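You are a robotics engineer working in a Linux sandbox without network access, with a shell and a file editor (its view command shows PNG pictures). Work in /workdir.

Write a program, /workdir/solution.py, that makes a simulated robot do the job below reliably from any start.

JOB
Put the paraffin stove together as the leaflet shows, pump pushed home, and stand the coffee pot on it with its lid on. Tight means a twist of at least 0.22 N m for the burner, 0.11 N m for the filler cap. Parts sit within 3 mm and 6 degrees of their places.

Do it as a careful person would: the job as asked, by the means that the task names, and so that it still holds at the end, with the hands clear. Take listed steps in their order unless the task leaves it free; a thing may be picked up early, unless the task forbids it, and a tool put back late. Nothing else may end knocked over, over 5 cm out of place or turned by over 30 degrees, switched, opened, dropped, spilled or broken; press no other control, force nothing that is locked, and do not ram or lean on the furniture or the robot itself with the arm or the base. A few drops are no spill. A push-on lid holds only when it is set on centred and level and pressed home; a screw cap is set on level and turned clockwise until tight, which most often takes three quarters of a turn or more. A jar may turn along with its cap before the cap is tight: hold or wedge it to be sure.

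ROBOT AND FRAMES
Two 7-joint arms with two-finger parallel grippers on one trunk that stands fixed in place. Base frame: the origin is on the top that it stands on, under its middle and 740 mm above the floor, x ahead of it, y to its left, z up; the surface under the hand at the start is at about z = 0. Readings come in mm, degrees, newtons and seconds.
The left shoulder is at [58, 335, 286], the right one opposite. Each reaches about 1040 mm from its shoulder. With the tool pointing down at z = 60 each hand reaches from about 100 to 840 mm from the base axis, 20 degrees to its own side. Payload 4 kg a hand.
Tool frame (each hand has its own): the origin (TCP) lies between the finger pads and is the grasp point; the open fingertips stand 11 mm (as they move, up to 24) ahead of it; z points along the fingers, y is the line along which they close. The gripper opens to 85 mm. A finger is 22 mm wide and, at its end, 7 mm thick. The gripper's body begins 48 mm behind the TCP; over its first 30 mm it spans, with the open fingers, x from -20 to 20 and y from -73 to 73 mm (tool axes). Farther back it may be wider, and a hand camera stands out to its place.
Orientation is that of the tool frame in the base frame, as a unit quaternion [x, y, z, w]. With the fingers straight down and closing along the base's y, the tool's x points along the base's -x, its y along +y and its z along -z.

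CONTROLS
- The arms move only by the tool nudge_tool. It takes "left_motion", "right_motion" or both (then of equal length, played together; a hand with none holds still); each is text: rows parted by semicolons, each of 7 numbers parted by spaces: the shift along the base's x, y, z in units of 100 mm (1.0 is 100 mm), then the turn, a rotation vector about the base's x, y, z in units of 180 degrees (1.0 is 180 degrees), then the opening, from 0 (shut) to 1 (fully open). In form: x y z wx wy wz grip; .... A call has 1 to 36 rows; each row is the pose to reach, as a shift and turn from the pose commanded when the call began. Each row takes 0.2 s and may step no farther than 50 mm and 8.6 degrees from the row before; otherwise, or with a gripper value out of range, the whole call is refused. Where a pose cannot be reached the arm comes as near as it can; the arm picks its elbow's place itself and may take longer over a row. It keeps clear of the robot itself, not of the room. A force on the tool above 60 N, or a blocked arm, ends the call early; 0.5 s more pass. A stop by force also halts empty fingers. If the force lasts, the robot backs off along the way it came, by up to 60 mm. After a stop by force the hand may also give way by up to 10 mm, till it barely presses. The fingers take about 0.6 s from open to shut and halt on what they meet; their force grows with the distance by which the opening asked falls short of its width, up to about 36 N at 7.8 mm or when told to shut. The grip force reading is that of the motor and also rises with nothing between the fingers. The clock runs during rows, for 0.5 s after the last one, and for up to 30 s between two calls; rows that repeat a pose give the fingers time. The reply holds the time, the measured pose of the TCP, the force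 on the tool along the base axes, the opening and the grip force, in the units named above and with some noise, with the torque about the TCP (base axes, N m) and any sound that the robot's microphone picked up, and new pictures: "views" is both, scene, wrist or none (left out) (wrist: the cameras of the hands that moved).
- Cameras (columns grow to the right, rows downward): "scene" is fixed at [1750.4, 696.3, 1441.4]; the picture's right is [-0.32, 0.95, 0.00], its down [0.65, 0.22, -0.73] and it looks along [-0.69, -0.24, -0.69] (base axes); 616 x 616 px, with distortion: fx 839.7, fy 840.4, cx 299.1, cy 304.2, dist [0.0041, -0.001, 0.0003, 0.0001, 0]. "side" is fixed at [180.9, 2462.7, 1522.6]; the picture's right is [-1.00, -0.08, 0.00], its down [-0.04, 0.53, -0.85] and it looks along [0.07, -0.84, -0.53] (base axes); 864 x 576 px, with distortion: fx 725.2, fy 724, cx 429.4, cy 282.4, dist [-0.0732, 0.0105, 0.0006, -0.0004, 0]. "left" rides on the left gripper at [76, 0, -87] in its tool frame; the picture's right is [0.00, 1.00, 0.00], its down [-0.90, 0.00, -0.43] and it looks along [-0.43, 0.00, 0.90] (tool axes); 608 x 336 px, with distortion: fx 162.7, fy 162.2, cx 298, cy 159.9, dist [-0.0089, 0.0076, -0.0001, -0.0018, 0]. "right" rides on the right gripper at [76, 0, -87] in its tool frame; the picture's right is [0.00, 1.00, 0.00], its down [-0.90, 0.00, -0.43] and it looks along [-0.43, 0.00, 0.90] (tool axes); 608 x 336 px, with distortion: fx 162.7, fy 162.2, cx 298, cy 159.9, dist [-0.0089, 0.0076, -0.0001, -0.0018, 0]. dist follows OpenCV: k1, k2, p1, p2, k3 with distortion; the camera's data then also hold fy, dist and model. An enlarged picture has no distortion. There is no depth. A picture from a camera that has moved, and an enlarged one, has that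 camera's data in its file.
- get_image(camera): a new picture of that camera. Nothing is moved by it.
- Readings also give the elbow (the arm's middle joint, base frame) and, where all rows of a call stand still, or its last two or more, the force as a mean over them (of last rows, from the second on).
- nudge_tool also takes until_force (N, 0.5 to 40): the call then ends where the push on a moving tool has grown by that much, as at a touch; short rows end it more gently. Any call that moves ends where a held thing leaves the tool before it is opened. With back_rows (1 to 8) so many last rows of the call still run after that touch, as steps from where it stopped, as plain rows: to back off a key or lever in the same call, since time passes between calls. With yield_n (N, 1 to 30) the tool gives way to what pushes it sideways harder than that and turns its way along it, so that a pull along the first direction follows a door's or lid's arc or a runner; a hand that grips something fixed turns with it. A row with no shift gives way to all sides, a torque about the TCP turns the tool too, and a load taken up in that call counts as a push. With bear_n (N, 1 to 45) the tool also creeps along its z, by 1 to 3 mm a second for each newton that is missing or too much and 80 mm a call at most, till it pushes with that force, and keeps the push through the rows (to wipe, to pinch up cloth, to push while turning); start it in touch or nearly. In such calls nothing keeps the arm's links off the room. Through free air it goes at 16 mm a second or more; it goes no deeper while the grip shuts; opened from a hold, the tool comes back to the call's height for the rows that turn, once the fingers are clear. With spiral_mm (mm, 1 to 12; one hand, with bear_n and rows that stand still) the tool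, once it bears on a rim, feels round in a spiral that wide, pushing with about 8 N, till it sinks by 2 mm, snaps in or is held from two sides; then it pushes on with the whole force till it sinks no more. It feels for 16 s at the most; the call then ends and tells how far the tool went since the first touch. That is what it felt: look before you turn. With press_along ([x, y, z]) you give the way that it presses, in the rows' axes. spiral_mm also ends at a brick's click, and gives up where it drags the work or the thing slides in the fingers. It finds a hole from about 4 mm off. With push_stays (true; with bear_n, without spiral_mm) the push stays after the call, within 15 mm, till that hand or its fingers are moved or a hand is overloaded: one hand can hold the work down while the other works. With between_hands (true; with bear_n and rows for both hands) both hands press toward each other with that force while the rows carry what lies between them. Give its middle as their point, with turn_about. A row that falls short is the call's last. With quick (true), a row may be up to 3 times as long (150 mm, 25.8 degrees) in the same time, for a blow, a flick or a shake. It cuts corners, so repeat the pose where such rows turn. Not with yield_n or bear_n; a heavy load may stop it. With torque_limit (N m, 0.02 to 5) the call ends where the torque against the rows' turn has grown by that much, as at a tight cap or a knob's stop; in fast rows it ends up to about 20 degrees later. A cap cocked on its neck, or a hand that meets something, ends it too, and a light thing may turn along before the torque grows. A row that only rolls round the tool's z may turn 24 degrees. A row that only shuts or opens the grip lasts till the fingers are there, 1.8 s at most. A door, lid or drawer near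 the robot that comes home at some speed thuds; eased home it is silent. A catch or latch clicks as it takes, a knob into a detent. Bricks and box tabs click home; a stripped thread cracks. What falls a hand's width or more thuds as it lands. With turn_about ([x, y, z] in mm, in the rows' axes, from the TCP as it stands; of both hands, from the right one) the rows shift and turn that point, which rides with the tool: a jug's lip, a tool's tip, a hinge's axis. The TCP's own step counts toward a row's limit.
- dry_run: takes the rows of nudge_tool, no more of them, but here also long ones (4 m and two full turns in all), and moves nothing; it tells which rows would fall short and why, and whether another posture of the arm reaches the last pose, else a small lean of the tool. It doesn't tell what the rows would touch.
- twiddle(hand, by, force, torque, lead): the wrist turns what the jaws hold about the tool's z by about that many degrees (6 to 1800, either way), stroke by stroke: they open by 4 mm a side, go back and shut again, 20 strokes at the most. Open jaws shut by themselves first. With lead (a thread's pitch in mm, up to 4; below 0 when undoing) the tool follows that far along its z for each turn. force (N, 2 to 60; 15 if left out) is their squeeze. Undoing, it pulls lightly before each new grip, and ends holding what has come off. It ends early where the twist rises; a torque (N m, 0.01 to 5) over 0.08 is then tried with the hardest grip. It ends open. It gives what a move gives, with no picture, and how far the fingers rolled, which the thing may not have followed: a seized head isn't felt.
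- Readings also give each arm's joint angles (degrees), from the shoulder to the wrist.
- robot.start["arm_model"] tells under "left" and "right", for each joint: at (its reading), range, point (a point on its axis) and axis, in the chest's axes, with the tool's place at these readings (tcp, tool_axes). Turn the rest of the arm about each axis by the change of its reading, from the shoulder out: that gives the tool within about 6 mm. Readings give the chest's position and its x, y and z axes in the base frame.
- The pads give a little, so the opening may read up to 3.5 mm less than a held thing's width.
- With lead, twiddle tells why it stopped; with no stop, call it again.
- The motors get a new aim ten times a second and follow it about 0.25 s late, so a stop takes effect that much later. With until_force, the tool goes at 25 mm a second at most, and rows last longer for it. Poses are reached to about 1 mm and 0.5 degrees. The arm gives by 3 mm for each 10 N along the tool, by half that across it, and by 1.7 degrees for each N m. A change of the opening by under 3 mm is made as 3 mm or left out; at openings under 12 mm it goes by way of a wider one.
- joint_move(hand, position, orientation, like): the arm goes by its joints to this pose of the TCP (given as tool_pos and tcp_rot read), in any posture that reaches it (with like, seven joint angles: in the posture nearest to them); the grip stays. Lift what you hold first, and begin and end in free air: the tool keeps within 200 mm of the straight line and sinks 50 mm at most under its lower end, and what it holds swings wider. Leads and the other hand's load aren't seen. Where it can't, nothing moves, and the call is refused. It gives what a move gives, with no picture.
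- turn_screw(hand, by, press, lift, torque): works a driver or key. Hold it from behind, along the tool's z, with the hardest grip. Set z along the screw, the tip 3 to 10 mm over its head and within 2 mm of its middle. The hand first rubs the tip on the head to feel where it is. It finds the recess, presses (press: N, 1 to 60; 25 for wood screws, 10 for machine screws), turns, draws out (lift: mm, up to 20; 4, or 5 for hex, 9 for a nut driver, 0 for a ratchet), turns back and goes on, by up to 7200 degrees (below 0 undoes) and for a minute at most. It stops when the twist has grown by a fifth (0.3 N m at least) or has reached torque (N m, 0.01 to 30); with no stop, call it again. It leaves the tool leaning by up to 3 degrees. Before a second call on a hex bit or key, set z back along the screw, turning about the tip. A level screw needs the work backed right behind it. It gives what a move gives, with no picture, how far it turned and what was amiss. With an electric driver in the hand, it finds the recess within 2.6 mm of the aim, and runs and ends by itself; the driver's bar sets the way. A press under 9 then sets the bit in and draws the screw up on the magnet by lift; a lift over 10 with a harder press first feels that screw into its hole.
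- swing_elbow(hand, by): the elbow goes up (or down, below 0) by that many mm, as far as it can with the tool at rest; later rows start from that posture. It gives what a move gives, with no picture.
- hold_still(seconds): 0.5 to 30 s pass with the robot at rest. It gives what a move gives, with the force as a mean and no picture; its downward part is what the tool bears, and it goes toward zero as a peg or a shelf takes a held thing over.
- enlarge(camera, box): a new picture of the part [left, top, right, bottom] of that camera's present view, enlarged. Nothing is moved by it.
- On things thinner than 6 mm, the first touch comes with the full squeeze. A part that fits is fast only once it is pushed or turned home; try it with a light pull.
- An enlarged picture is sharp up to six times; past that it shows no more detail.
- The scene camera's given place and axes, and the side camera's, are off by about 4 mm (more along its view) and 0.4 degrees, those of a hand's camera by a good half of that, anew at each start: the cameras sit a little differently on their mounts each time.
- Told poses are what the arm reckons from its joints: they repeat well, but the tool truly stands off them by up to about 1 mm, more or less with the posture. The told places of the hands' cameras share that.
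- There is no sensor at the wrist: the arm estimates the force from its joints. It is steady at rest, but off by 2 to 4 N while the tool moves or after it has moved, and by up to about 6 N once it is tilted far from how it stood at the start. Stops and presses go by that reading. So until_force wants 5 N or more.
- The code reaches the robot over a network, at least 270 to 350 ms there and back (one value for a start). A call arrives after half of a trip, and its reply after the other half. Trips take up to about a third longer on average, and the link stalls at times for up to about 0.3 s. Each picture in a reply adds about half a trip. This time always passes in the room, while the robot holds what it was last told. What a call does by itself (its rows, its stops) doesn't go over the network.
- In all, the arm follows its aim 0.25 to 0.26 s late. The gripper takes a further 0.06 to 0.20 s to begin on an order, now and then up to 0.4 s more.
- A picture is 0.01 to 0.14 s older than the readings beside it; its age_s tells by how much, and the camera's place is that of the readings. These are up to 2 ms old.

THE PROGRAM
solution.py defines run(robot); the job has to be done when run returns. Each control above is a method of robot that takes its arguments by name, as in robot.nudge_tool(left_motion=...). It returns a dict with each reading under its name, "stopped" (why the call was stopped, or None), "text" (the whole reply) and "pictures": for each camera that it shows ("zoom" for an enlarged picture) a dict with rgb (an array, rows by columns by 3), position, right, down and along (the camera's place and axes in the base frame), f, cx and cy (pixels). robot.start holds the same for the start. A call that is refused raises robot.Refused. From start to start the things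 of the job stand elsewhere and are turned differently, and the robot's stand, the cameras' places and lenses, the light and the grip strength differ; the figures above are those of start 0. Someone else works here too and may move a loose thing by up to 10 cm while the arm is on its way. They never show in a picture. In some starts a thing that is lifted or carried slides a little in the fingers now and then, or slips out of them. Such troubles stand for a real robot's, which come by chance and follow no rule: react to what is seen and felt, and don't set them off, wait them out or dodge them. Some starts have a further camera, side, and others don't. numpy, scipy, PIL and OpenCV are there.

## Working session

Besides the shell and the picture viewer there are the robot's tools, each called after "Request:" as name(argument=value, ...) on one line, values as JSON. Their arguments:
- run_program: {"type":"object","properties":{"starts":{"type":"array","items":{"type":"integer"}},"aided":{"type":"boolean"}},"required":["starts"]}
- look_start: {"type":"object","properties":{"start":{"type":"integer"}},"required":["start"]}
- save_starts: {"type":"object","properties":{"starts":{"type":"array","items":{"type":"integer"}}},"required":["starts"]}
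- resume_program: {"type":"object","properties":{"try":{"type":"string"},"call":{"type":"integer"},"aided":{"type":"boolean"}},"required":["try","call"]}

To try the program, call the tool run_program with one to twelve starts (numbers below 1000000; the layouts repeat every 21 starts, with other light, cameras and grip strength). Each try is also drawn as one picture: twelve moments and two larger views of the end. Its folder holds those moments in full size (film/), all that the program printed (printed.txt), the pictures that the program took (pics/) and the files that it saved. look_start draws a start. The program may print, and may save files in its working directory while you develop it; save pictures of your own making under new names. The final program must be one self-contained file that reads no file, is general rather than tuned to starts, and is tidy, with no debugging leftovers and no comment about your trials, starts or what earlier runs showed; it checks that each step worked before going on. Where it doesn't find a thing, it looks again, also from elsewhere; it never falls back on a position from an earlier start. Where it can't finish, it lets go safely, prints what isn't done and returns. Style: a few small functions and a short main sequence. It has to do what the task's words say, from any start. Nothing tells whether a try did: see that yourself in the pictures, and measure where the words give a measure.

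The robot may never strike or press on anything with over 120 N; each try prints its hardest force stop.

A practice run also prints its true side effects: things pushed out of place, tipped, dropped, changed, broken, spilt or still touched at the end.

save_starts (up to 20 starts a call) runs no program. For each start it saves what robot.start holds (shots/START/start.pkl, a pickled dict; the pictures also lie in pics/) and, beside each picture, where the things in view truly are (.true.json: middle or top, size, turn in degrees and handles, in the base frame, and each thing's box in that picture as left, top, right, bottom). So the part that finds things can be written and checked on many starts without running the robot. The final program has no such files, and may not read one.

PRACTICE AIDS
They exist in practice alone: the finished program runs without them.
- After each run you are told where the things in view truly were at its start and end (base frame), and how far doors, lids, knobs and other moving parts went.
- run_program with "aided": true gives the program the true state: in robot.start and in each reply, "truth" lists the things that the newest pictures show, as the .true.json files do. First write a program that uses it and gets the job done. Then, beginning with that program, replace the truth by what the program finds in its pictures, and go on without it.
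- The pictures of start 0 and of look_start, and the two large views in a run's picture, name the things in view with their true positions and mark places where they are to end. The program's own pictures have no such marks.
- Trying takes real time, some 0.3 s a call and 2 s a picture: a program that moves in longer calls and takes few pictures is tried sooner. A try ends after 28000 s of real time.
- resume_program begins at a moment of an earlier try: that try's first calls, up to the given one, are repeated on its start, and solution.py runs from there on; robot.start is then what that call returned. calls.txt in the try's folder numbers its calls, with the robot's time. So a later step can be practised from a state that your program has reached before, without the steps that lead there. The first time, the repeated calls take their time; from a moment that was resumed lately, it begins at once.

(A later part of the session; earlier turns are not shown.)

```bash
cd /workdir; cat dev/parts.py dev/look.py dev/find.py
```

```text
# ---------------------------------------------------------------- the stove's parts (mm)

SOCKETS = [turn(Z, angle) @ shift(91.1) for angle in (60, 180, 300)]
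FILLER_STUD = shift(-24, -46)
SPINS = np.array([turn(Z, angle) for angle in range(0, 360, 15)])
TUBE = shift(z=38) @ turn(Y, 90)


def tank_shape():
    """The pump's tube points along x."""
    body = lathe((75.3, 5.4), (82.3, 21.1), (82.3, 46.5), (76.4, 60.8), (58, 70), (10, 77), n=48)
    centre = [lathe((8.7, 70), (8.7, 90.3)), lathe((5, 90.3), (5, 102.5), (4, 103.5), n=16)]
    filler = [lathe((11, 65), (11, 77.5)), lathe((5, 77.5), (5, 87), (4, 88), n=16)]
    pieces = [body, *centre, *(apply(FILLER_STUD, piece) for piece in filler), apply(TUBE, lathe((11.1, 70), (11.1, 94.3)))]
    pieces += [apply(socket, box(-8.3, 8.3, -5.3, 5.3, 2.3, 57.9)) for socket in SOCKETS]
    return Shape(pieces, [apply(TUBE, lathe((10, 94.31))), *(apply(socket, oblong(-6.6, 6.6, -3.5, 3.5, 57.9)) for socket in SOCKETS)])


def turned_shape(*profiles, rims=(), step=1):
    """A round thing, from the profiles of its pieces and the (radius, height) of further rims."""
    sides = 48 if max(profiles[0])[0] > 50 else 32
    return Shape([lathe(*profile, n=sides) for profile in profiles], [lathe(rim)[::1 if rim[1] else -1] for rim in rims], step, symmetric=True)


def pump_shape():
    """From the leather at the origin along z to the knob."""
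    return turned_shape([(6.9, 0), (6.9, 10.4)], [(2.4, 10.4), (2.4, 78.5)], [(4.7, 50.6), (6.9, 56.6), (6.9, 67)],
                        [(11.4, 67), (11.4, 74.5)], [(8.3, 78.5), (9.8, 80), (9.8, 94.5), (8.3, 96)])


def burner_shape():
    return turned_shape([(10.3, 0), (10.3, 15)], [(23.5, 35.7), (23.5, 43.8)], [(23.5, 43.8), (23.5, 50)],
                        [(7, 40), (7, 55.8), (5.6, 58)], rims=[(21.5, 50)])


def leg_shape():
    """The foot is at the origin and the arm points along -x."""
    return Shape([plate([(-4.8, 0), (4.8, 0), (4.8, 164), (-1.9, 164), (-4.8, 159)], 3.8),
                  plate([(-55.9, 148.7), (-55.9, 156.2), (0, 156.2), (0, 145.6)], 3.4),
                  plate([(-11.4, 146.3), (-4.6, 138.8), (0, 150), (-11.4, 150)], 3.0),
                  plate([(-6.8, 156), (-1.9, 163.8), (0, 156)], 3.0)], step=1)


def pot_shape():
    """The handle points along x."""
    handle = [(44, 0, 76.1), (86.3, 0, 78.6), (93.6, 0, 45.7), (87.9, 0, 33.5), (58, 0, 23.7)]
    spout = [((-58, 0, 30), 9.3), ((-77.2, 0, 47.7), 7.4), ((-83, 0, 73), 5.4), ((-95.5, 0, 88.4), 4.3)]
    pieces = [lathe((55.2, 0), (60.6, 3.5), (60.6, 37), (40.4, 90), n=48)]
    pieces += [rod(a, b, 5) for a, b in zip(handle, handle[1:])] + [rod(a, b, ra, rb) for (a, ra), (b, rb) in zip(spout, spout[1:])]
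    return Shape(pieces)


def lid_shape():
    return turned_shape([(38, 0), (38, 9.5)], [(44.1, 9.5), (44.1, 11), (30, 18), (8, 23)], [(4.5, 20), (4.5, 30)],
                        [(11, 30), (11, 37.9), (7.9, 41)])


def stand_shape():
    return Shape([box(-39.7, 39.7, -74.8, 74.8, 0, 10.3)] + [box(14.5, 34.5, y - 8.5, y + 8.5, 10.3, 44.5) for y in (-50, 0, 50)])


LEG_PLACES = [shift(23.9, y, 18) @ turn(Y, -3) for y in (-50, 0, 50)]
HOLDERS = {"leg stand": ("leg", LEG_PLACES), "pump rest": ("pump", [shift(-47, 0, 20) @ turn(Y, 90)])}
IN_HOLDERS = [kind for kind, _ in HOLDERS.values()]
ON_THE_TABLE = ["tank", "pot", "ring", "leg stand", "lid", "pump rest", "peg", "spirit cup", "large cap", "filler cap", "burner", "small cap"]
CAPS = {"filler cap": 27, "spirit cup": 50.5, "small cap": 22, "large cap": 39.3}
WEIGHTS = {"tank": 5.6, "pot": 3.3}
TUMBLES = {"pump": [86 * X], "burner": [68 * X, 90 * X, 0 * X], "leg": [-71 * Y, 90 * Y, 90 * X, -90 * X],
           "pot": [0 * X, *(a * X + b * Y for a in (-77, 77) for b in (-54, 54)), 180 * X],
           "ring": [0 * X, 180 * X], "lid": [0 * X, 140 * X, 180 * X], **{kind: [0 * X, 90 * X, 180 * X] for kind in CAPS}}
SHAPES = {
    "tank": tank_shape(), "pump": pump_shape(), "burner": burner_shape(), "leg": leg_shape(), "pot": pot_shape(), "lid": lid_shape(),
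    "filler cap": turned_shape([(13.3, 0), (13.55, 9), (13.55, 17.2), (5, 18)], rims=[(7.1, 0)]),
    "spirit cup": turned_shape([(25.2, 0), (25.2, 13.7)], rims=[(22.3, 13.7), (5.4, 0)]),
    "small cap": turned_shape([(11, 0), (11, 19), (10, 20.1)], rims=[(10, 20.11), (8.5, 0)]),
    "large cap": turned_shape([(19.6, 0), (19.6, 22.5), (18, 26.2), (3, 28)], rims=[(16.4, 0)]),
    "ring": turned_shape([(80.3, 0), (80.3, 8), (78.3, 10)], rims=[(36, 10), (36, 0)], step=1.5),
    "peg": turned_shape([(27.2, 0), (27.2, 10.2)], [(4.5, 10.2), (4.5, 22)]),
    "leg stand": stand_shape(),
    "pump rest": Shape([box(-50, 50, -20, 20, 0, 5)]),
    "leaflet": Shape([np.vstack([oblong(-210, 210, -97, -95, 0), oblong(-210, 210, 46, 48, 265)])], step=6),
    "leaflet's room": Shape([np.vstack([oblong(-222, 222, -112, -60, 0), oblong(-222, 222, 35, 60, 270)])], step=50),
    "table": Shape([box(-700, 700, -440, 440, -1, 0)], step=15),
}


class Thing:
    """Something on the table or on the stove. It is lost while its pose is only a guess."""

    def __init__(self, kind, pose=None):
        self.kind, self.shape, self.weight = kind, SHAPES[kind], WEIGHTS.get(kind, 1)
        self.lost, self.dropped, self.refits = pose is None, False, 0
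        self.rest_at(self.tumbles[0] if self.lost else pose)

    def rest_at(self, pose):
        self.pose, self.level, self.rest = pose, pose[2, 3], pose

    def fell(self, obstacles):
        """Takes it to have dropped straight down: back to where it was, or onto whatever is below."""
        if norm((self.pose - self.rest)[:2, 3]) < 15:
            self.pose = self.rest
        else:
            while self.skin[:, 2].min() > 0 and obstacles.query(self.skin)[0].min() > 3:
                self.pose = shift(z=-2) @ self.pose
        self.rest_at(self.pose)
        self.lost = self.dropped = True
        return Failed(f"the {self.kind} slipped out of the fingers")

    def missed(self):
        self.lost = True
        return Failed(f"the {self.kind} is not where it was")

    @property
    def corners(self):
        return apply(self.pose, self.shape.corners)

    @property
    def skin(self):
        """Points on its surface; while it is lost, also where it last rested."""
        return np.vstack([apply(pose, self.shape.skin) for pose in (self.pose, self.rest)[:1 + self.lost]])

    @property
    def middle(self):
        return apply(self.pose, self.shape.middle)

    @property
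    def tumbles(self):
        """The poses in which it may come to lie on the table, apart from its turn about the vertical."""
        return [self.shape.lying(tip) for tip in TUMBLES.get(self.kind, [0 * X])]

    @property
    def as_it_lay(self):
        return max(self.tumbles, key=lambda rest: rest[2, :3] @ self.rest[2, :3])

    @property
    def next_rest(self):
        """How it is to be put down next: upright if it can stand."""
        return self.as_it_lay if self.kind in IN_HOLDERS else np.eye(4)

    def variants(self, pose):
        """The poses in which the thing is the same as in this one."""
        level = turn(Z, np.degrees(np.arctan2(pose[2, 1], pose[2, 0])) * (tilt(pose) > 20))
        return pose @ level @ SPINS if self.shape.symmetric else pose[None]
# ---------------------------------------------------------------- keeping track of things

SEEN, FOUND, SURE = 0.28, 0.34, 0.45
STANDING, LYING, FREE = (3, 3, 0.5, 0, 0, 3), (2, 2, 1, 2, 2, 3), (3, 3, 3, 4, 4, 4)
HELD, HELD_FLAT = (4, 1, 3, 1, 5, 1), (4, 0, 3, 0, 5, 0)


def among_things(cell, thing, views):
    """The views, with the other things as what may hide this one."""
    views = [copy(view) for view in views]
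    for view in views:
        others = [t for t in cell.things if t is not thing and not t.lost and view.within(view.project(t.corners), -30).any()]
        view.blockers = view.blockers + [(t.shape, t.pose) for t in others]
    return views


def locate(cell, thing, views, guess, moves, spread, about):
    """Fits the thing to the views, from the guess and from the best of its moves, which lie about 2 mm apart.
    The moves and the spread are in the axes of the pose "about". Gives its score, or 0 if it isn't seen."""
    views = among_things(cell, thing, views)
    starts = [guess] + search(thing.shape, about @ moves @ inv(about) @ guess, views, 2, 3)
    fits = [refine(thing.shape, pose, views, spread, 3, about) for pose in starts]
    pose, score = max(fits, key=lambda fit: fit[1] + 0.02 * (fit is fits[0]))
    if thing.dropped and thing.kind in (*CAPS, "ring") and all(hand.held is not thing for hand in cell.hands):
        flipped = refine(thing.shape, pose @ thing.shape.flip, views, spread, 3, about)
        log("   evidence", pose[2, 2].round(1), round(evidence(thing.shape, pose, views)), round(evidence(thing.shape, flipped[0], views)))  # dev
        pose, score = max((pose, score), flipped, key=lambda fit: evidence(thing.shape, fit[0], views))
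    log(f"   located {thing.kind} {score:.2f} {show(pose)} moved {show(inv(thing.pose) @ pose)}", np.round([f[1] for f in fits], 2))  # dev
    keep(thing.kind, views, [(thing.shape, pose)])  # dev
    if score < SEEN:
        return 0
    thing.pose = pose
    return score


def recheck(cell, thing, views):
    """Finds a thing close to where it stood. Gives whether it is there."""
    upright = tilt(thing.pose) < 1
    turnable = not (upright and thing.shape.symmetric)
    spread = np.multiply(STANDING if upright else LYING, [1, 1, 1, 1, 1, turnable])
    guess = shift(z=thing.level - thing.pose[2, 3]) @ thing.pose
    score = locate(cell, thing, views, guess, product(grid(14, 14), turns(Z, 12 * turnable, 2)), spread, frame(thing.middle))
    thing.pose = thing.shape.grounded(thing.pose)
    return score > 0


def look_in_hand(hand, views):
    """Finds how the held thing has slid and turned between the pads; the first view is the hand's own. Gives whether it is seen."""
    thing, tool, before = hand.held, views[0].pose @ inv(hand.camera @ hand.mount), hand.held.pose
    guess, spread = (tool @ hand.as_taken, HELD_FLAT) if thing.kind == "leg" and hand.width < 6 else (before, HELD)
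    moves = product(grid(x=14, z=14), turns(Y, 24, 1.5 if thing.kind in IN_HOLDERS else 4))
    score = locate(hand.cell, thing, views, guess, moves, spread, tool)
    if score < FOUND:
        moves = product(grid(18, 4, 30), product(turns(X, 12, 4), turns(Y, 32, 4)))
        score = locate(hand.cell, thing, views, thing.pose, moves, FREE, tool)
    hand.in_hand = inv(hand.pose) @ thing.pose
    if max(apart(inv(hand.pose) @ before @ inv(hand.in_hand), np.eye(4))) > 10:
        raise Failed(f"the {thing.kind} has slid in the fingers")
    return score > 0


def calibrate(hand, lookouts):
    """Finds how the camera truly sits on the hand, from views of the tank from near and far."""
    cell, tank, views = hand.cell, hand.cell.the("tank"), []
    hand.other.park()
    for slant in (35, 35, 35, 10):
        if hand.go_see(tank.middle, 290, slant, views, [tank]):
            views.append(hand.zoom(tank.corners))
    far = [view for some in lookouts for view in some if view.mount is hand.mount and view.clear(tank.corners).any()]
    both, fits = among_things(cell, tank, views + far), []
    for hand.mount[:] in grid(4, 4, step=4):
        pose, = search(tank.shape, tank.pose @ product(grid(14, 14), turns(Z, 3, 1.5)), views or far, 8, 1)
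        for reach in (8, 4, 2):
            pose, score = refine(tank.shape, pose, both, (3, 3, 0, 0, 0, 2), reach, mount=hand.mount, play=3)
        fits.append((score, pose, hand.mount.copy()))
    score, tank.pose, hand.mount[:] = max(fits, key=lambda fit: fit[0])
    log("   fits", np.round([f[0] for f in fits], 2))  # dev
    log("   mount", show(hand.mount), "tank", show(tank.pose), round(score, 2), len(both))  # dev
    keep("cal", views[:4], [(tank.shape, tank.pose)])  # dev


def watch(hand, thing, base, point, busy=None):
    """Views of the thing from this hand and, from the side, from the other. With both, the base is found anew and
    each camera's view is brought into line with it."""
    cell, other, points = hand.cell, hand.other, np.vstack([thing.corners, point])
    if other.duty != "watching" and not other.go_see(point, 260, 55, (), [thing, base], unit(np.cross(Z, hand.pose[:3, 1])), busy):
        return [hand.zoom(points)]
    other.duty = "watching"
    pairs = [[h.zoom(points), h.zoom(base.corners)] for h in (hand, other)]
    if not recheck(cell, base, sum(pairs, [])):
        raise base.missed()
    for pair in pairs:
        pair[0].mount = pair[1].mount = pair[0].mount.copy()
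        refine(base.shape, base.pose, among_things(cell, base, pair), np.zeros(6), mount=pair[0].mount, play=0.7)
    return [pair[0] for pair in pairs]
# ---------------------------------------------------------------- finding things

Fit = namedtuple("Fit", "score pose marks lookout")
LOOKOUTS = [(-40, 0, 0, 75, 0, 105, 0), (-15, 15, 0, 45, 0, 100, 0), (5, -5, 0, 60, 0, 105, 0)]
SWINGS = (0, 35, -20, 60, 18)


class Hopeless(Exception):
    """The job can't be finished."""


def look_round(cell, swing):
    """Views of the table from high up: for each lookout the whole picture, then enlarged parts of it."""
    lookouts, ground = [], (shift(500) @ grid(580, 860, step=20))[:, :3, 3]
    for hand in cell.hands:
        hand.take_posture(hand.raised(hand.posture, 500))
        hand.set_grip(0 if hand.held else FULL)
    for hand in cell.hands:
        hand.other.park()
        for bearing, *joints in LOOKOUTS:
            posture = np.array([hand.outward * (bearing + swing), *joints])
            room = hand.clearance(posture[None], cell.obstacles(extra=hand.other.body_points()), load=True)
            if room > 20 and hand.take_posture(posture):
                eye = (hand.pose @ hand.camera)[:3, 3]
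                lookouts.append([hand.picture()] + hand.mosaic(ground[norm((ground - eye)[:, :2], axis=1) < 0.9 * eye[2]]))
    return lookouts


def placings(shape, rest, places, slack):
    """The resting pose in all turns about the vertical, with the shape's middle over each of the places."""
    count = 1 if shape.symmetric and tilt(rest) < 5 else int(4 * shape.radius / slack)
    rest = frame(apply(rest, shape.middle) * [-1, -1, 0]) @ rest
    return product(np.float32(places), np.float32([turn(Z, 360 * i / count) @ rest for i in range(count)]))


def ranked(fits, tolerance):
    """The poses of unlike fits, in the order of the votes that they get from the lookouts."""
    fits, tally = sorted(fits, key=lambda fit: fit.score), []
    while fits:
        alike = [norm(fit.marks - fits[-1].marks, axis=1).max() < tolerance for fit in fits]
        votes = {fit.lookout: max(0, fit.score - 0.25) for fit in compress(fits, alike)}
        tally.append((sum(votes.values()), fits[-1].pose))
        fits = list(compress(fits, np.logical_not(alike)))
    log("   votes", np.sort([v for v, _ in tally])[::-1][:4].round(2))  # dev
    return [pose for votes, pose in sorted(tally, key=lambda entry: -entry[0]) if votes > 0.1]


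def detect(cell, shape, rests, lookouts, near=0 * X, within=np.inf):
    """The poses in which the shape seems to lie on the table within that distance of a point, the likeliest first."""
    slack, fits = 0.8 * shape.radius ** 0.5, []
    places = cell.table @ grid(700, 440, step=slack) if cell.table is not None else shift(300) @ grid(600, 600, step=slack)
    places = places[norm(places[:, :2, 3] - near[:2], axis=1) < within]
    known = [apply(t.pose, piece) for t in cell.things if not t.lost and t.kind not in ("ring", "pump rest") for piece in t.shape.pieces]
    if cell.table is not None and shape.radius < 200:
        rim = apply(cell.table, oblong(-700, 700, -440, 440, 0))
        known += [piece for a, b in zip(rim, np.roll(rim, 1, 0)) for piece in np.linspace([a, (29 * a + b) / 30], [(a + 29 * b) / 30, b], 30)]
    for number, views in enumerate(lookouts):
        views = among_things(cell, None, views)
        for view in views:
            view.overlooked = view.overlooked + known
        for rest in rests:
            in_sight = np.any([view.clear(places[:, :3, 3] + apply(rest, shape.middle)[2] * Z) for view in views], 0)
            spread = (slack, slack, 0, 0, 0, 8) if tilt(rest) < 5 else (slack, slack, 3, 8, 8, 8)
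            for pose in search(shape, placings(shape, rest, places[in_sight], slack), views, slack, 3) if in_sight.any() else ():
                pose, score = refine(shape, exact(pose), views, spread, 1.5 * slack, frame(apply(pose, shape.middle)))
                fits.append(Fit(score, pose, apply(pose, shape.marks), number))
    DBG[:] = fits  # dev
    return ranked(fits, 12 + slack)


def by_handiness(cell, thing):
    """The hands in the order in which they are fit to look at the thing."""
    return sorted(cell.hands, key=lambda hand: (bool(hand.held), abs(norm((hand.shoulder - thing.middle)[:2]) - 450)))


def close_views(cell, thing):
    """Two views of the place where the thing is thought to be; three of a dropped thing."""
    views = []
    for hand in by_handiness(cell, thing):
        for slant in (15, 40, 40)[len(views):2 + thing.dropped]:
            hand.other.park()
            if hand.go_see(thing.middle, 190 + thing.shape.radius, slant, views, [thing]):
                views.append(hand.zoom(thing.corners, 40 if thing.dropped else 20))
    return views


def plausible(cell, thing, pose):
    """Whether the thing can be in that pose: where it last was, or else above the table, mostly in the open,
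    and with edges of its own rather than those of other things."""
    if norm(apply(pose, thing.shape.marks) - apply(thing.rest, thing.shape.marks), axis=1).max() < 15:
        return True
    points, others = apply(pose, thing.shape.skin), [t for t in cell.things if not t.lost and t is not thing]
    eye = points.mean(0) + 1000 * Z
    hidden = np.any([t.shape.hides(apply(inv(t.pose), eye), apply(inv(t.pose), points)) for t in others], 0)
    borrowed = cKDTree(np.vstack([apply(t.pose, t.shape.points) for t in others])).query(apply(pose, thing.shape.points))[0] < 4
    return points[:, 2].min() > -5 and hidden.mean() < 0.5 and borrowed.mean() < 0.45


def sharpen(cell, thing, guess, views):
    """The score and the pose of the thing's best fit near the guess; a leg's straight post suits many edges, and counts for less."""
    thing.pose = guess
    about = frame(thing.middle) @ turn(Z, np.degrees(np.arctan2(guess[1, 2], guess[0, 2])))
    if tilt(guess) < 1:
        moves, spread = product(grid(12, 12), turns(Z, 0 if thing.shape.symmetric else 180, 2.5)), (3, 3, 0, 0, 0, 3)
    else:
        moves, spread = product(grid(12, 12, 12), product(turns(Z, 15, 5), turns(Y, 20, 5))), FREE
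    score = locate(cell, thing, views, guess, moves, spread, about) * (0.85 if thing.kind == "leg" else 1)
    return score * plausible(cell, thing, thing.pose), thing.shape.grounded(thing.pose)


def look_closely(cell, thing, guess):
    """Checks and sharpens a guess. A dropped thing may lean on others in any way, and a leg's post may have
    its arm at either end and to any side. Gives the score and the pose."""
    thing.pose, shape = guess, thing.shape
    if not (views := close_views(cell, thing)):
        return 0, guess
    fit, shown = sharpen(cell, thing, guess, views), among_things(cell, thing, views)

    def bettered(poses):
        poses = sorted((pose for pose in poses if plausible(cell, thing, pose)), key=lambda pose: -evidence(shape, pose, shown))
        fits = [fit] + [sharpen(cell, thing, shape.grounded(pose), views) for pose in poses[:1]]
        return max(fits, key=lambda fit: evidence(shape, fit[1], shown) if fit[0] else -np.inf)

    if thing.dropped and fit[0] < SURE:
        fit = bettered(home_in(shape, pose @ spin, shown) for pose in (guess, guess @ shape.flip) for spin in SPINS[::24 if shape.symmetric else 6])
    if thing.dropped and thing.kind == "leg":
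        rolls = product(turns(Z, 180, 3), grid(z=40))
        twins = [twin for pose in (fit[1], fit[1] @ shape.flip) for twin in search(shape, pose @ rolls, shown, 3, 3)]
        fit = bettered(refine(shape, twin, shown, FREE, 3, frame(apply(twin, shape.middle)))[0] for twin in twins)
    return fit


def confirm(cell, thing, guesses, enough=FOUND):
    """Settles on the best of the guesses for a thing, by close looks; without any good one it stays lost."""
    best, thing.lost = (0, thing.pose), True
    for guess in guesses:
        if best[0] < SURE:
            best = max(best, look_closely(cell, thing, guess), key=lambda option: option[0])
    thing.pose, thing.lost = thing.rest, best[0] < enough
    if not thing.lost:
        thing.rest_at(best[1])


def find_room(cell, pictures):
    """Finds the table and the leaflet; the wall stands behind the table's edge on the leaflet's side."""
    for cell.table in detect(cell, SHAPES["table"], [np.eye(4)], pictures)[:1]:
        for pose in detect(cell, SHAPES["leaflet"], [np.eye(4)], pictures)[:1]:
            cell.things.insert(0, Thing("leaflet's room", pose))
            back = cell.table[:3, 1] * np.sign((inv(cell.table) @ pose)[1, 3])
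            cell.wall = np.r_[back[:2], back @ cell.table[:3, 3] + 450]
            log("table", show(cell.table), "leaflet", show(pose), "wall", cell.wall)  # dev
            return True
    cell.table = None
    return False


def find_things(cell, things, lookouts, anyhow, within):
    """Looks for the things within that distance of where they last were: as they were set down and, if dropped or
    with anyhow, as they may have tumbled. The big ones are placed roughly before a hand goes near."""
    def guesses(thing):
        log("detect", thing.kind)  # dev
        rests = ([] if thing.dropped else [thing.rest]) + (thing.tumbles if thing.dropped or anyhow else [])
        return detect(cell, thing.shape, rests, lookouts, thing.middle, within)[:3]

    rough = {}
    for thing in things:
        if thing.shape.radius > 100 and (poses := guesses(thing)):
            rough[thing], thing.pose, thing.lost = poses, poses[0], False
    for hand in cell.hands if cell.the("tank") in rough else ():
        calibrate(hand, lookouts)
    for thing in things:
        confirm(cell, thing, rough.get(thing) or guesses(thing))


def find_lost(cell, within=280):
    """Looks where a thing last was, then nearby, then all over the table from other lookouts each time, until nothing is lost."""
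    for thing in cell.things:
        if thing.lost and cell.table is not None:
            confirm(cell, thing, [thing.pose], FOUND if thing.kind in WEIGHTS else SURE)
    for swing in SWINGS:
        if lost := [thing for thing in cell.things if thing.lost]:
            lookouts = look_round(cell, swing if cell.wall is not None else -abs(swing) / 3)
            if cell.table is not None or find_room(cell, [views[:1] for views in lookouts]):
                find_things(cell, lost, [views[1:] for views in lookouts], swing != 0, np.inf if swing else within)
    if lost := [thing.kind for thing in cell.things if thing.lost]:
        raise Hopeless(f"not found: {', '.join(lost)}")


def survey(cell):
    """Finds everything on the table, the big things first."""
    cell.things = [Thing(kind) for kind in ON_THE_TABLE]
    for holder, (kind, places) in HOLDERS.items():
        cell.the(holder).shape = SHAPES[holder].joined(SHAPES[kind], *places)
    find_lost(cell, np.inf)
    for holder, (kind, places) in HOLDERS.items():
        cell.the(holder).shape = SHAPES[holder]
        cell.things += [Thing(kind, cell.the(holder).pose @ place) for place in places]
DBG = []  # dev
```

```bash
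cd /workdir; sed -n 88,190p dev/vision.py; sed -n 1,130p dev/motion.py
```

```text
        h = g @ camera[:3, :3].T @ pose[:3, :3]
        return np.c_[h, np.cross(self.local, h)], -np.c_[g, np.cross(p, g)]


def refine(shape, pose, views, spread, reach=2.0, about=None, mount=None, play=0):
    """Fits a pose to the views; spread is how far (mm, degrees) each of its six freedoms may be off, in its own axes
    or in those of the pose "about". With mount, that camera correction is fitted as well, within about play mm.
    Gives the pose and the share of its edges that were found."""
    spread = np.r_[spread, np.multiply([1, 1, 1, 0.1, 0.1, 0.1], play)]
    axes = np.eye(12)
    if about is not None:
        own = inv(about) @ pose
        axes[:3, :3] = axes[3:6, 3:6] = own[:3, :3]
        axes[:3, 3:6] = np.cross(own[:3, 3], own[:3, :3].T).T
    axes /= (spread * np.tile([1, 1, 1] + [np.pi / 180] * 3, 2) + 1e-5)[:, None]
    prior, total = axes.T @ axes, np.zeros(12)
    for start, end in ((reach / 2, reach / 4), (reach / 4, 0.2)):
        traces = [t for t in (Trace(shape, pose, view, 2.5 * start) for view in views) if len(t.local)]
        for sigma in np.geomspace(start, end, 8):
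            H, b = prior, -prior @ total
            for trace in traces:
                gap, match = trace.residuals(pose, sigma)
                J = np.hstack(trace.slopes(pose))
                w = trace.weight * match / (match + 0.2) / (3 * trace.scale * max(sigma, 0.3)) ** 2
                H, b = H + J.T @ (J * w[:, None]), b + J.T @ (w * gap)
            step = np.linalg.solve(H, b)
            total += step
            pose = twisted(pose, step[:6])
            if mount is not None:
                mount[:] = twisted(mount, step[6:])
    found = sum(t.weight @ t.residuals(pose, 0.4)[1] for t in traces)
    return pose, found / (sum(t.weight.sum() for t in traces) + 10)


def evidence(shape, pose, views):
    """How much more of the shape's edges the views show than they would by chance (mm)."""
    traces = (Trace(shape, pose, view, 1.5) for view in views)
    return sum(t.weight @ (t.residuals(pose, 0.4)[1] - 0.25) for t in traces if len(t.local))


def edge_maps(view, blur):
    """For each of eight directions, how clear an edge runs that way within blur pixels of each pixel."""
    lab = cv2.GaussianBlur(view.lab, (0, 0), max(0.3, blur / 4))
    gx, gy = (cv2.Sobel(lab, cv2.CV_32F, dx, 1 - dx) / 8 for dx in (1, 0))
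    xx, yy, xy = (gx * gx).sum(2), (gy * gy).sum(2), (gx * gy).sum(2)
    power, across = np.hypot(xx - yy, 2 * xy), np.arctan2(2 * xy, xx - yy)
    strength = power / (power + 1.5 ** 2) * (0.7 + 0.3 * power / (power + 25))
    strength *= (power > 0.5 * cv2.dilate(power, np.ones((3, 3)))) * view.open_pixels()
    disc = cv2.getStructuringElement(cv2.MORPH_ELLIPSE, (2 * round(blur) + 1,) * 2)
    maps = np.array([cv2.dilate(strength * np.maximum(0, -np.cos(across - k * np.pi / 4)) ** 3, disc) for k in range(8)], np.float32)
    maps -= 0.5 * np.roll(maps, 4, 0)
    return np.array([cv2.GaussianBlur(m, (0, 0), blur / 2) for m in maps])


def matches(shape, poses, view, maps, count):
    """How well about count of the shape's edge points lie on edges of the view, in each of many poses."""
    scores, middles = np.zeros(len(poses)), poses[:, :3, :3] @ np.float32(shape.middle) + poses[:, :3, 3]
    near = np.flatnonzero(view.within(view.project(middles), -shape.radius * view.f / max(30, view.pose[2, 3] - middles[0, 2])))
    local = np.float32(inv(view.pose)) @ np.float32(poses[near])
    eyes = -np.einsum("nji,nj->ni", local[:, :3, :3], local[:, :3, 3])
    keys = np.round(6 * unit(eyes - shape.middle)) @ [1, 20, 400]
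    order = np.argsort(keys)
    for group in np.split(order, np.flatnonzero(np.diff(keys[order])) + 1) if len(near) else ():
        index = shape.sample(keys[group[0]], eyes[group[len(group) // 2]], count)
        for part in np.array_split(group, 1 + len(group) * count // 50000):
            R = local[part, :3, :3].reshape(-1, 3)
            p, t = ((R @ np.float32(a[index].T)).reshape(len(part), 3, -1) for a in (shape.points, shape.tangents))
            p += local[part, :3, 3:]
            u, v = p[:, 0] / np.maximum(p[:, 2], 1), p[:, 1] / np.maximum(p[:, 2], 1)
            way = np.rint(np.arctan2(t[:, 1] - v * t[:, 2], t[:, 0] - u * t[:, 2]) * (8 / np.pi)).astype(int) % 8
            u, v = (np.clip(np.rint(view.f * w + float(c)), 0, int(n) - 1).astype(int) for w, c, n in zip((u, v), view.centre, view.size))
            scores[near[part]] = maps[way, v, u].mean(1)
    return scores


def search(shape, poses, views, slack, number):
    """That number of unlike poses which suit the views best, from many that lie about slack mm apart."""
    maps = []
    for view in views:
        distance = np.median(norm(poses[:, :3, 3] - view.pose[:3, 3], axis=1))
        maps.append(edge_maps(view, max(1, 0.5 * slack * view.f / distance)))
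    for count, kept in ((24, max(1500, len(poses) // 15)), (150, 1500)):
        scores = sum(matches(shape, poses, view, m, count) for view, m in zip(views, maps))
        poses = poses[np.argsort(-scores)[:kept]]
    marks, best = poses[:, :3, :3] @ shape.marks.T + poses[:, :3, 3:], []
    while len(poses) and len(best) < number:
        best.append(poses[0])
        unlike = norm(marks - marks[0], axis=1).max(1) > 2 * slack
        poses, marks = poses[unlike], marks[unlike]
    return best


def home_in(shape, pose, views):
    """A pose above the table that suits the views, found by ever finer random moves from a rough guess."""
    random, poses, count = np.random.default_rng(0), [pose], 6000
    for slack in (8, 8, 5, 3, 2):
        steps = slack * random.uniform(0.5, 4, (count, 1)) * random.normal(size=(2, count, 3))
        moves = np.tile(np.eye(4), (count, 1, 1))
        moves[:, :3, 3], moves[:, :3, :3] = steps[0], Rot.from_rotvec(steps[1] * 1.5 / shape.radius).as_matrix()
        poses = product(np.array(poses), frame(shape.middle) @ moves @ frame(-shape.middle))
        poses[:, 2, 3] = np.maximum(poses[:, 2, 3], -(poses[:, 2, :3] @ thinned(shape.corners, 8).T).min(1))
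        poses = search(shape, poses, views, slack, 5)
    return refine(shape, poses[0], views, np.full(6, 4), 3, frame(apply(poses[0], shape.middle)))[0]
# ---------------------------------------------------------------- the arms

DOWN = frame(R=np.diag([-1.0, 1, -1]))
FULL = 85.0
JOINT_LIMITS = np.array([(-173, 173), (-124, 124), (-173, 173), (12, 144), (-173, 173), (-116, 116), (-173, 173)])
LINK_ROOM = 68
LINK_MOMENTS, MOST_MOMENT = np.array([20.5, 9.2, 3.2]), 31.3


class Failed(Exception):
    """A step could not be done."""


class Refused(Failed):
    """The robot refused a call."""


def fingertip(opening):
    """How far the fingertips stand ahead of the TCP."""
    return np.sqrt(57.15 ** 2 - (opening / 2 - 5.5) ** 2) - 32.85


def hand_spheres(opening):
    """The gripper, its camera and the wrist as rows of x, y, z, radius in the tool frame."""
    tip, y = fingertip(opening), opening / 2
    finger = [(x, y + 3.5, tip - z, 3.5) for x in (-8, 0, 8) for z in (3, 11, 19)]
    finger += [(x, y + r, tip - z, r) for x in (-4, 4) for z, r in ((28, 8), (38, 10), (52, 13))]
    finger += [(0, 0.6 * y + 27, -48, 14), (0, 27, -65, 20), (0, 53, -68, 20), (0, 40, -92, 26)]
    finger += [(78, 12, -99, 20), (78, 34, -99, 20)]
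    body = [(0, 0, -68, 22), (0, 0, -112, 42), (50, 0, -120, 28), (0, 0, -165, 62)]
    body += [(0, 0, z, 48) for z in (-220, -265, -310)]
    return np.array(finger + [(x, -y, z, r) for x, y, z, r in finger] + body, float)


@cache
def finger_shape(opening):
    """The fingers and the palm, as far as they block the hand's camera."""
    tip, y = fingertip(opening), opening / 2
    finger = np.vstack([box(-11.5, 11.5, y - 0.5, y + 8, tip - 1, tip + 0.5), box(-14, 14, y - 0.5, y + 14, tip - 38, tip - 20)])
    link = np.vstack([box(-13, 13, y + 1, y + 24, tip - 50, tip - 39), box(-15, 15, 14, 66, -84, -72)])
    mirror = np.array([1, -1, 1])
    return Shape([finger, finger * mirror, link, link * mirror, box(-21, 21, -40, 40, -90, -54)], step=50)


def ball_points(spheres):
    a = np.arange(60)
    z = 1 - (2 * a + 1) / 60
    ball = np.c_[np.sqrt(1 - z * z) * np.cos(2.4 * a), np.sqrt(1 - z * z) * np.sin(2.4 * a), z]
    return (spheres[:, None, :3] + spheres[:, None, 3:] * ball).reshape(-1, 3)


def chain(a, b, radius, count):
    return np.c_[np.linspace(a, b, count), np.full(count, radius)]


def beyond(value, start, scale):
    return np.maximum(0, value - start) / scale


class Arm:
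    """The geometry of one arm. A posture is a row of seven joint angles, signed alike for both arms;
    planned postures keep the elbow straight above the line from the shoulder to the wrist."""

    def __init__(self, cell, side):
        model = cell.reading["arm_model"][side]
        points = np.array([*model["point"], model["tcp"]]) + cell.reading["chest position"]
        self.cell, self.side, self.shoulder = cell, side, np.r_[points[0, :2], points[1, 2]]
        self.upper, self.fore, self.length = norm(np.diff(points[[1, 3, 5, 7]], axis=0), axis=1)
        self.outward = np.sign(self.shoulder[1])
        self.signs = np.where([1, 0, 1, 0, 1, 0, 1], self.outward, 1) * [-1, 1, 1, 1, 1, 1, 1]
        self.held, self.in_hand, self.as_taken, self.width = None, None, None, 0
        self.trail, self.snags = [], []

    def read(self, name):
        return np.array(self.cell.reading[f"{self.side}_{name}"], float)

    @property
    def pose(self):
        return frame(self.read("tool_pos"), Rot.from_quat(self.read("tcp_rot")).as_matrix())

    @property
    def posture(self):
        return self.read("joint angles") * self.signs

    @property
    def opening(self):
        return min(FULL, float(self.read("opening")))

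    @property
    def other(self):
        return next(hand for hand in self.cell.hands if hand is not self)

    def forward(self, postures):
        """Elbow, wrist and tool pose for each posture."""
        upper = Rot.from_euler("ZYZ", postures[:, :3], degrees=True)
        fore = upper * Rot.from_euler("YZ", postures[:, 3:5], degrees=True)
        tool = fore * Rot.from_euler("YZ", postures[:, 5:] + [0, 180], degrees=True)
        elbow = self.shoulder + self.upper * upper.apply(Z)
        wrist = elbow + self.fore * fore.apply(Z)
        poses = np.tile(np.eye(4), (len(postures), 1, 1))
        poses[:, :3, :3], poses[:, :3, 3] = tool.as_matrix(), wrist + self.length * tool.apply(Z)
        return elbow, wrist, poses

    def inverse(self, poses):
        """The posture for each tool pose; it lies outside the joint limits where the pose is out of reach."""
        x, y, z = (poses[:, :3, 3] - self.length * poses[:, :3, 2] - self.shoulder).T
        bend = np.arccos(np.clip((x * x + y * y + z * z - self.upper ** 2 - self.fore ** 2) / (2 * self.upper * self.fore), -1, 1))
        lift = np.arctan2(np.hypot(x, y), z) - np.arctan2(self.fore * np.sin(bend), self.upper + self.fore * np.cos(bend))
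        bearing = np.arctan2(y, x)
        M = Rot.from_euler("ZY", np.c_[bearing, lift + bend]).as_matrix().transpose(0, 2, 1) @ poses[:, :3, :3]
        side = np.where(M[:, 0, 2] < -0.4 * np.abs(M[:, 1, 2]), -1, 1)
        roll, spin = np.arctan2(side * M[:, 1, 2], side * M[:, 0, 2]), np.arctan2(-side * M[:, 2, 1], side * M[:, 2, 0])
        return np.degrees(np.c_[bearing, lift, 0 * lift, bend, roll, side * np.arccos(np.clip(M[:, 2, 2], -1, 1)), spin])

    def moment(self, postures, weight):
        """The moment (N m) about the shoulder of the three links and of a weight (N) in the hand."""
        _, lift, _, bend, roll, wrist, _ = np.radians(postures).T
        outward = np.c_[np.sin(lift), np.sin(lift + bend), np.cos(wrist) * np.sin(lift + bend) + np.sin(wrist) * np.cos(roll) * np.cos(lift + bend)]
        return outward @ (LINK_MOMENTS + weight * np.array([self.upper, self.fore, self.length]) / 1000)

    def strain(self, postures, weight=0):
        """How awkward each posture is; infinite where it can't be taken or the arm has twice failed to take it."""
        (bearing, _, _, bend, _, wrist, spin), overload = np.abs(postures).T, self.moment(postures, weight) - MOST_MOMENT
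        strain = (beyond(-bend, -45, 15) + beyond(bend, 128, 8) + beyond(-wrist, -28, 10) + beyond(wrist, 102, 8)
                  + beyond(spin, 125, 30) + beyond(bearing, 100, 25) + beyond(overload, -1.5, 0.3))
        excess = np.maximum(JOINT_LIMITS[:, 0] - postures, postures - JOINT_LIMITS[:, 1]).max(1)
        snags = sum(np.abs(postures - snag).max(1) < 8 for snag in self.snags)
        return np.where((excess < 0) & (overload < 0) & (snags < 2), strain + beyond(excess, -8, 1.5) + 6 * snags, np.inf)

    def snagged(self, goal, what):
```

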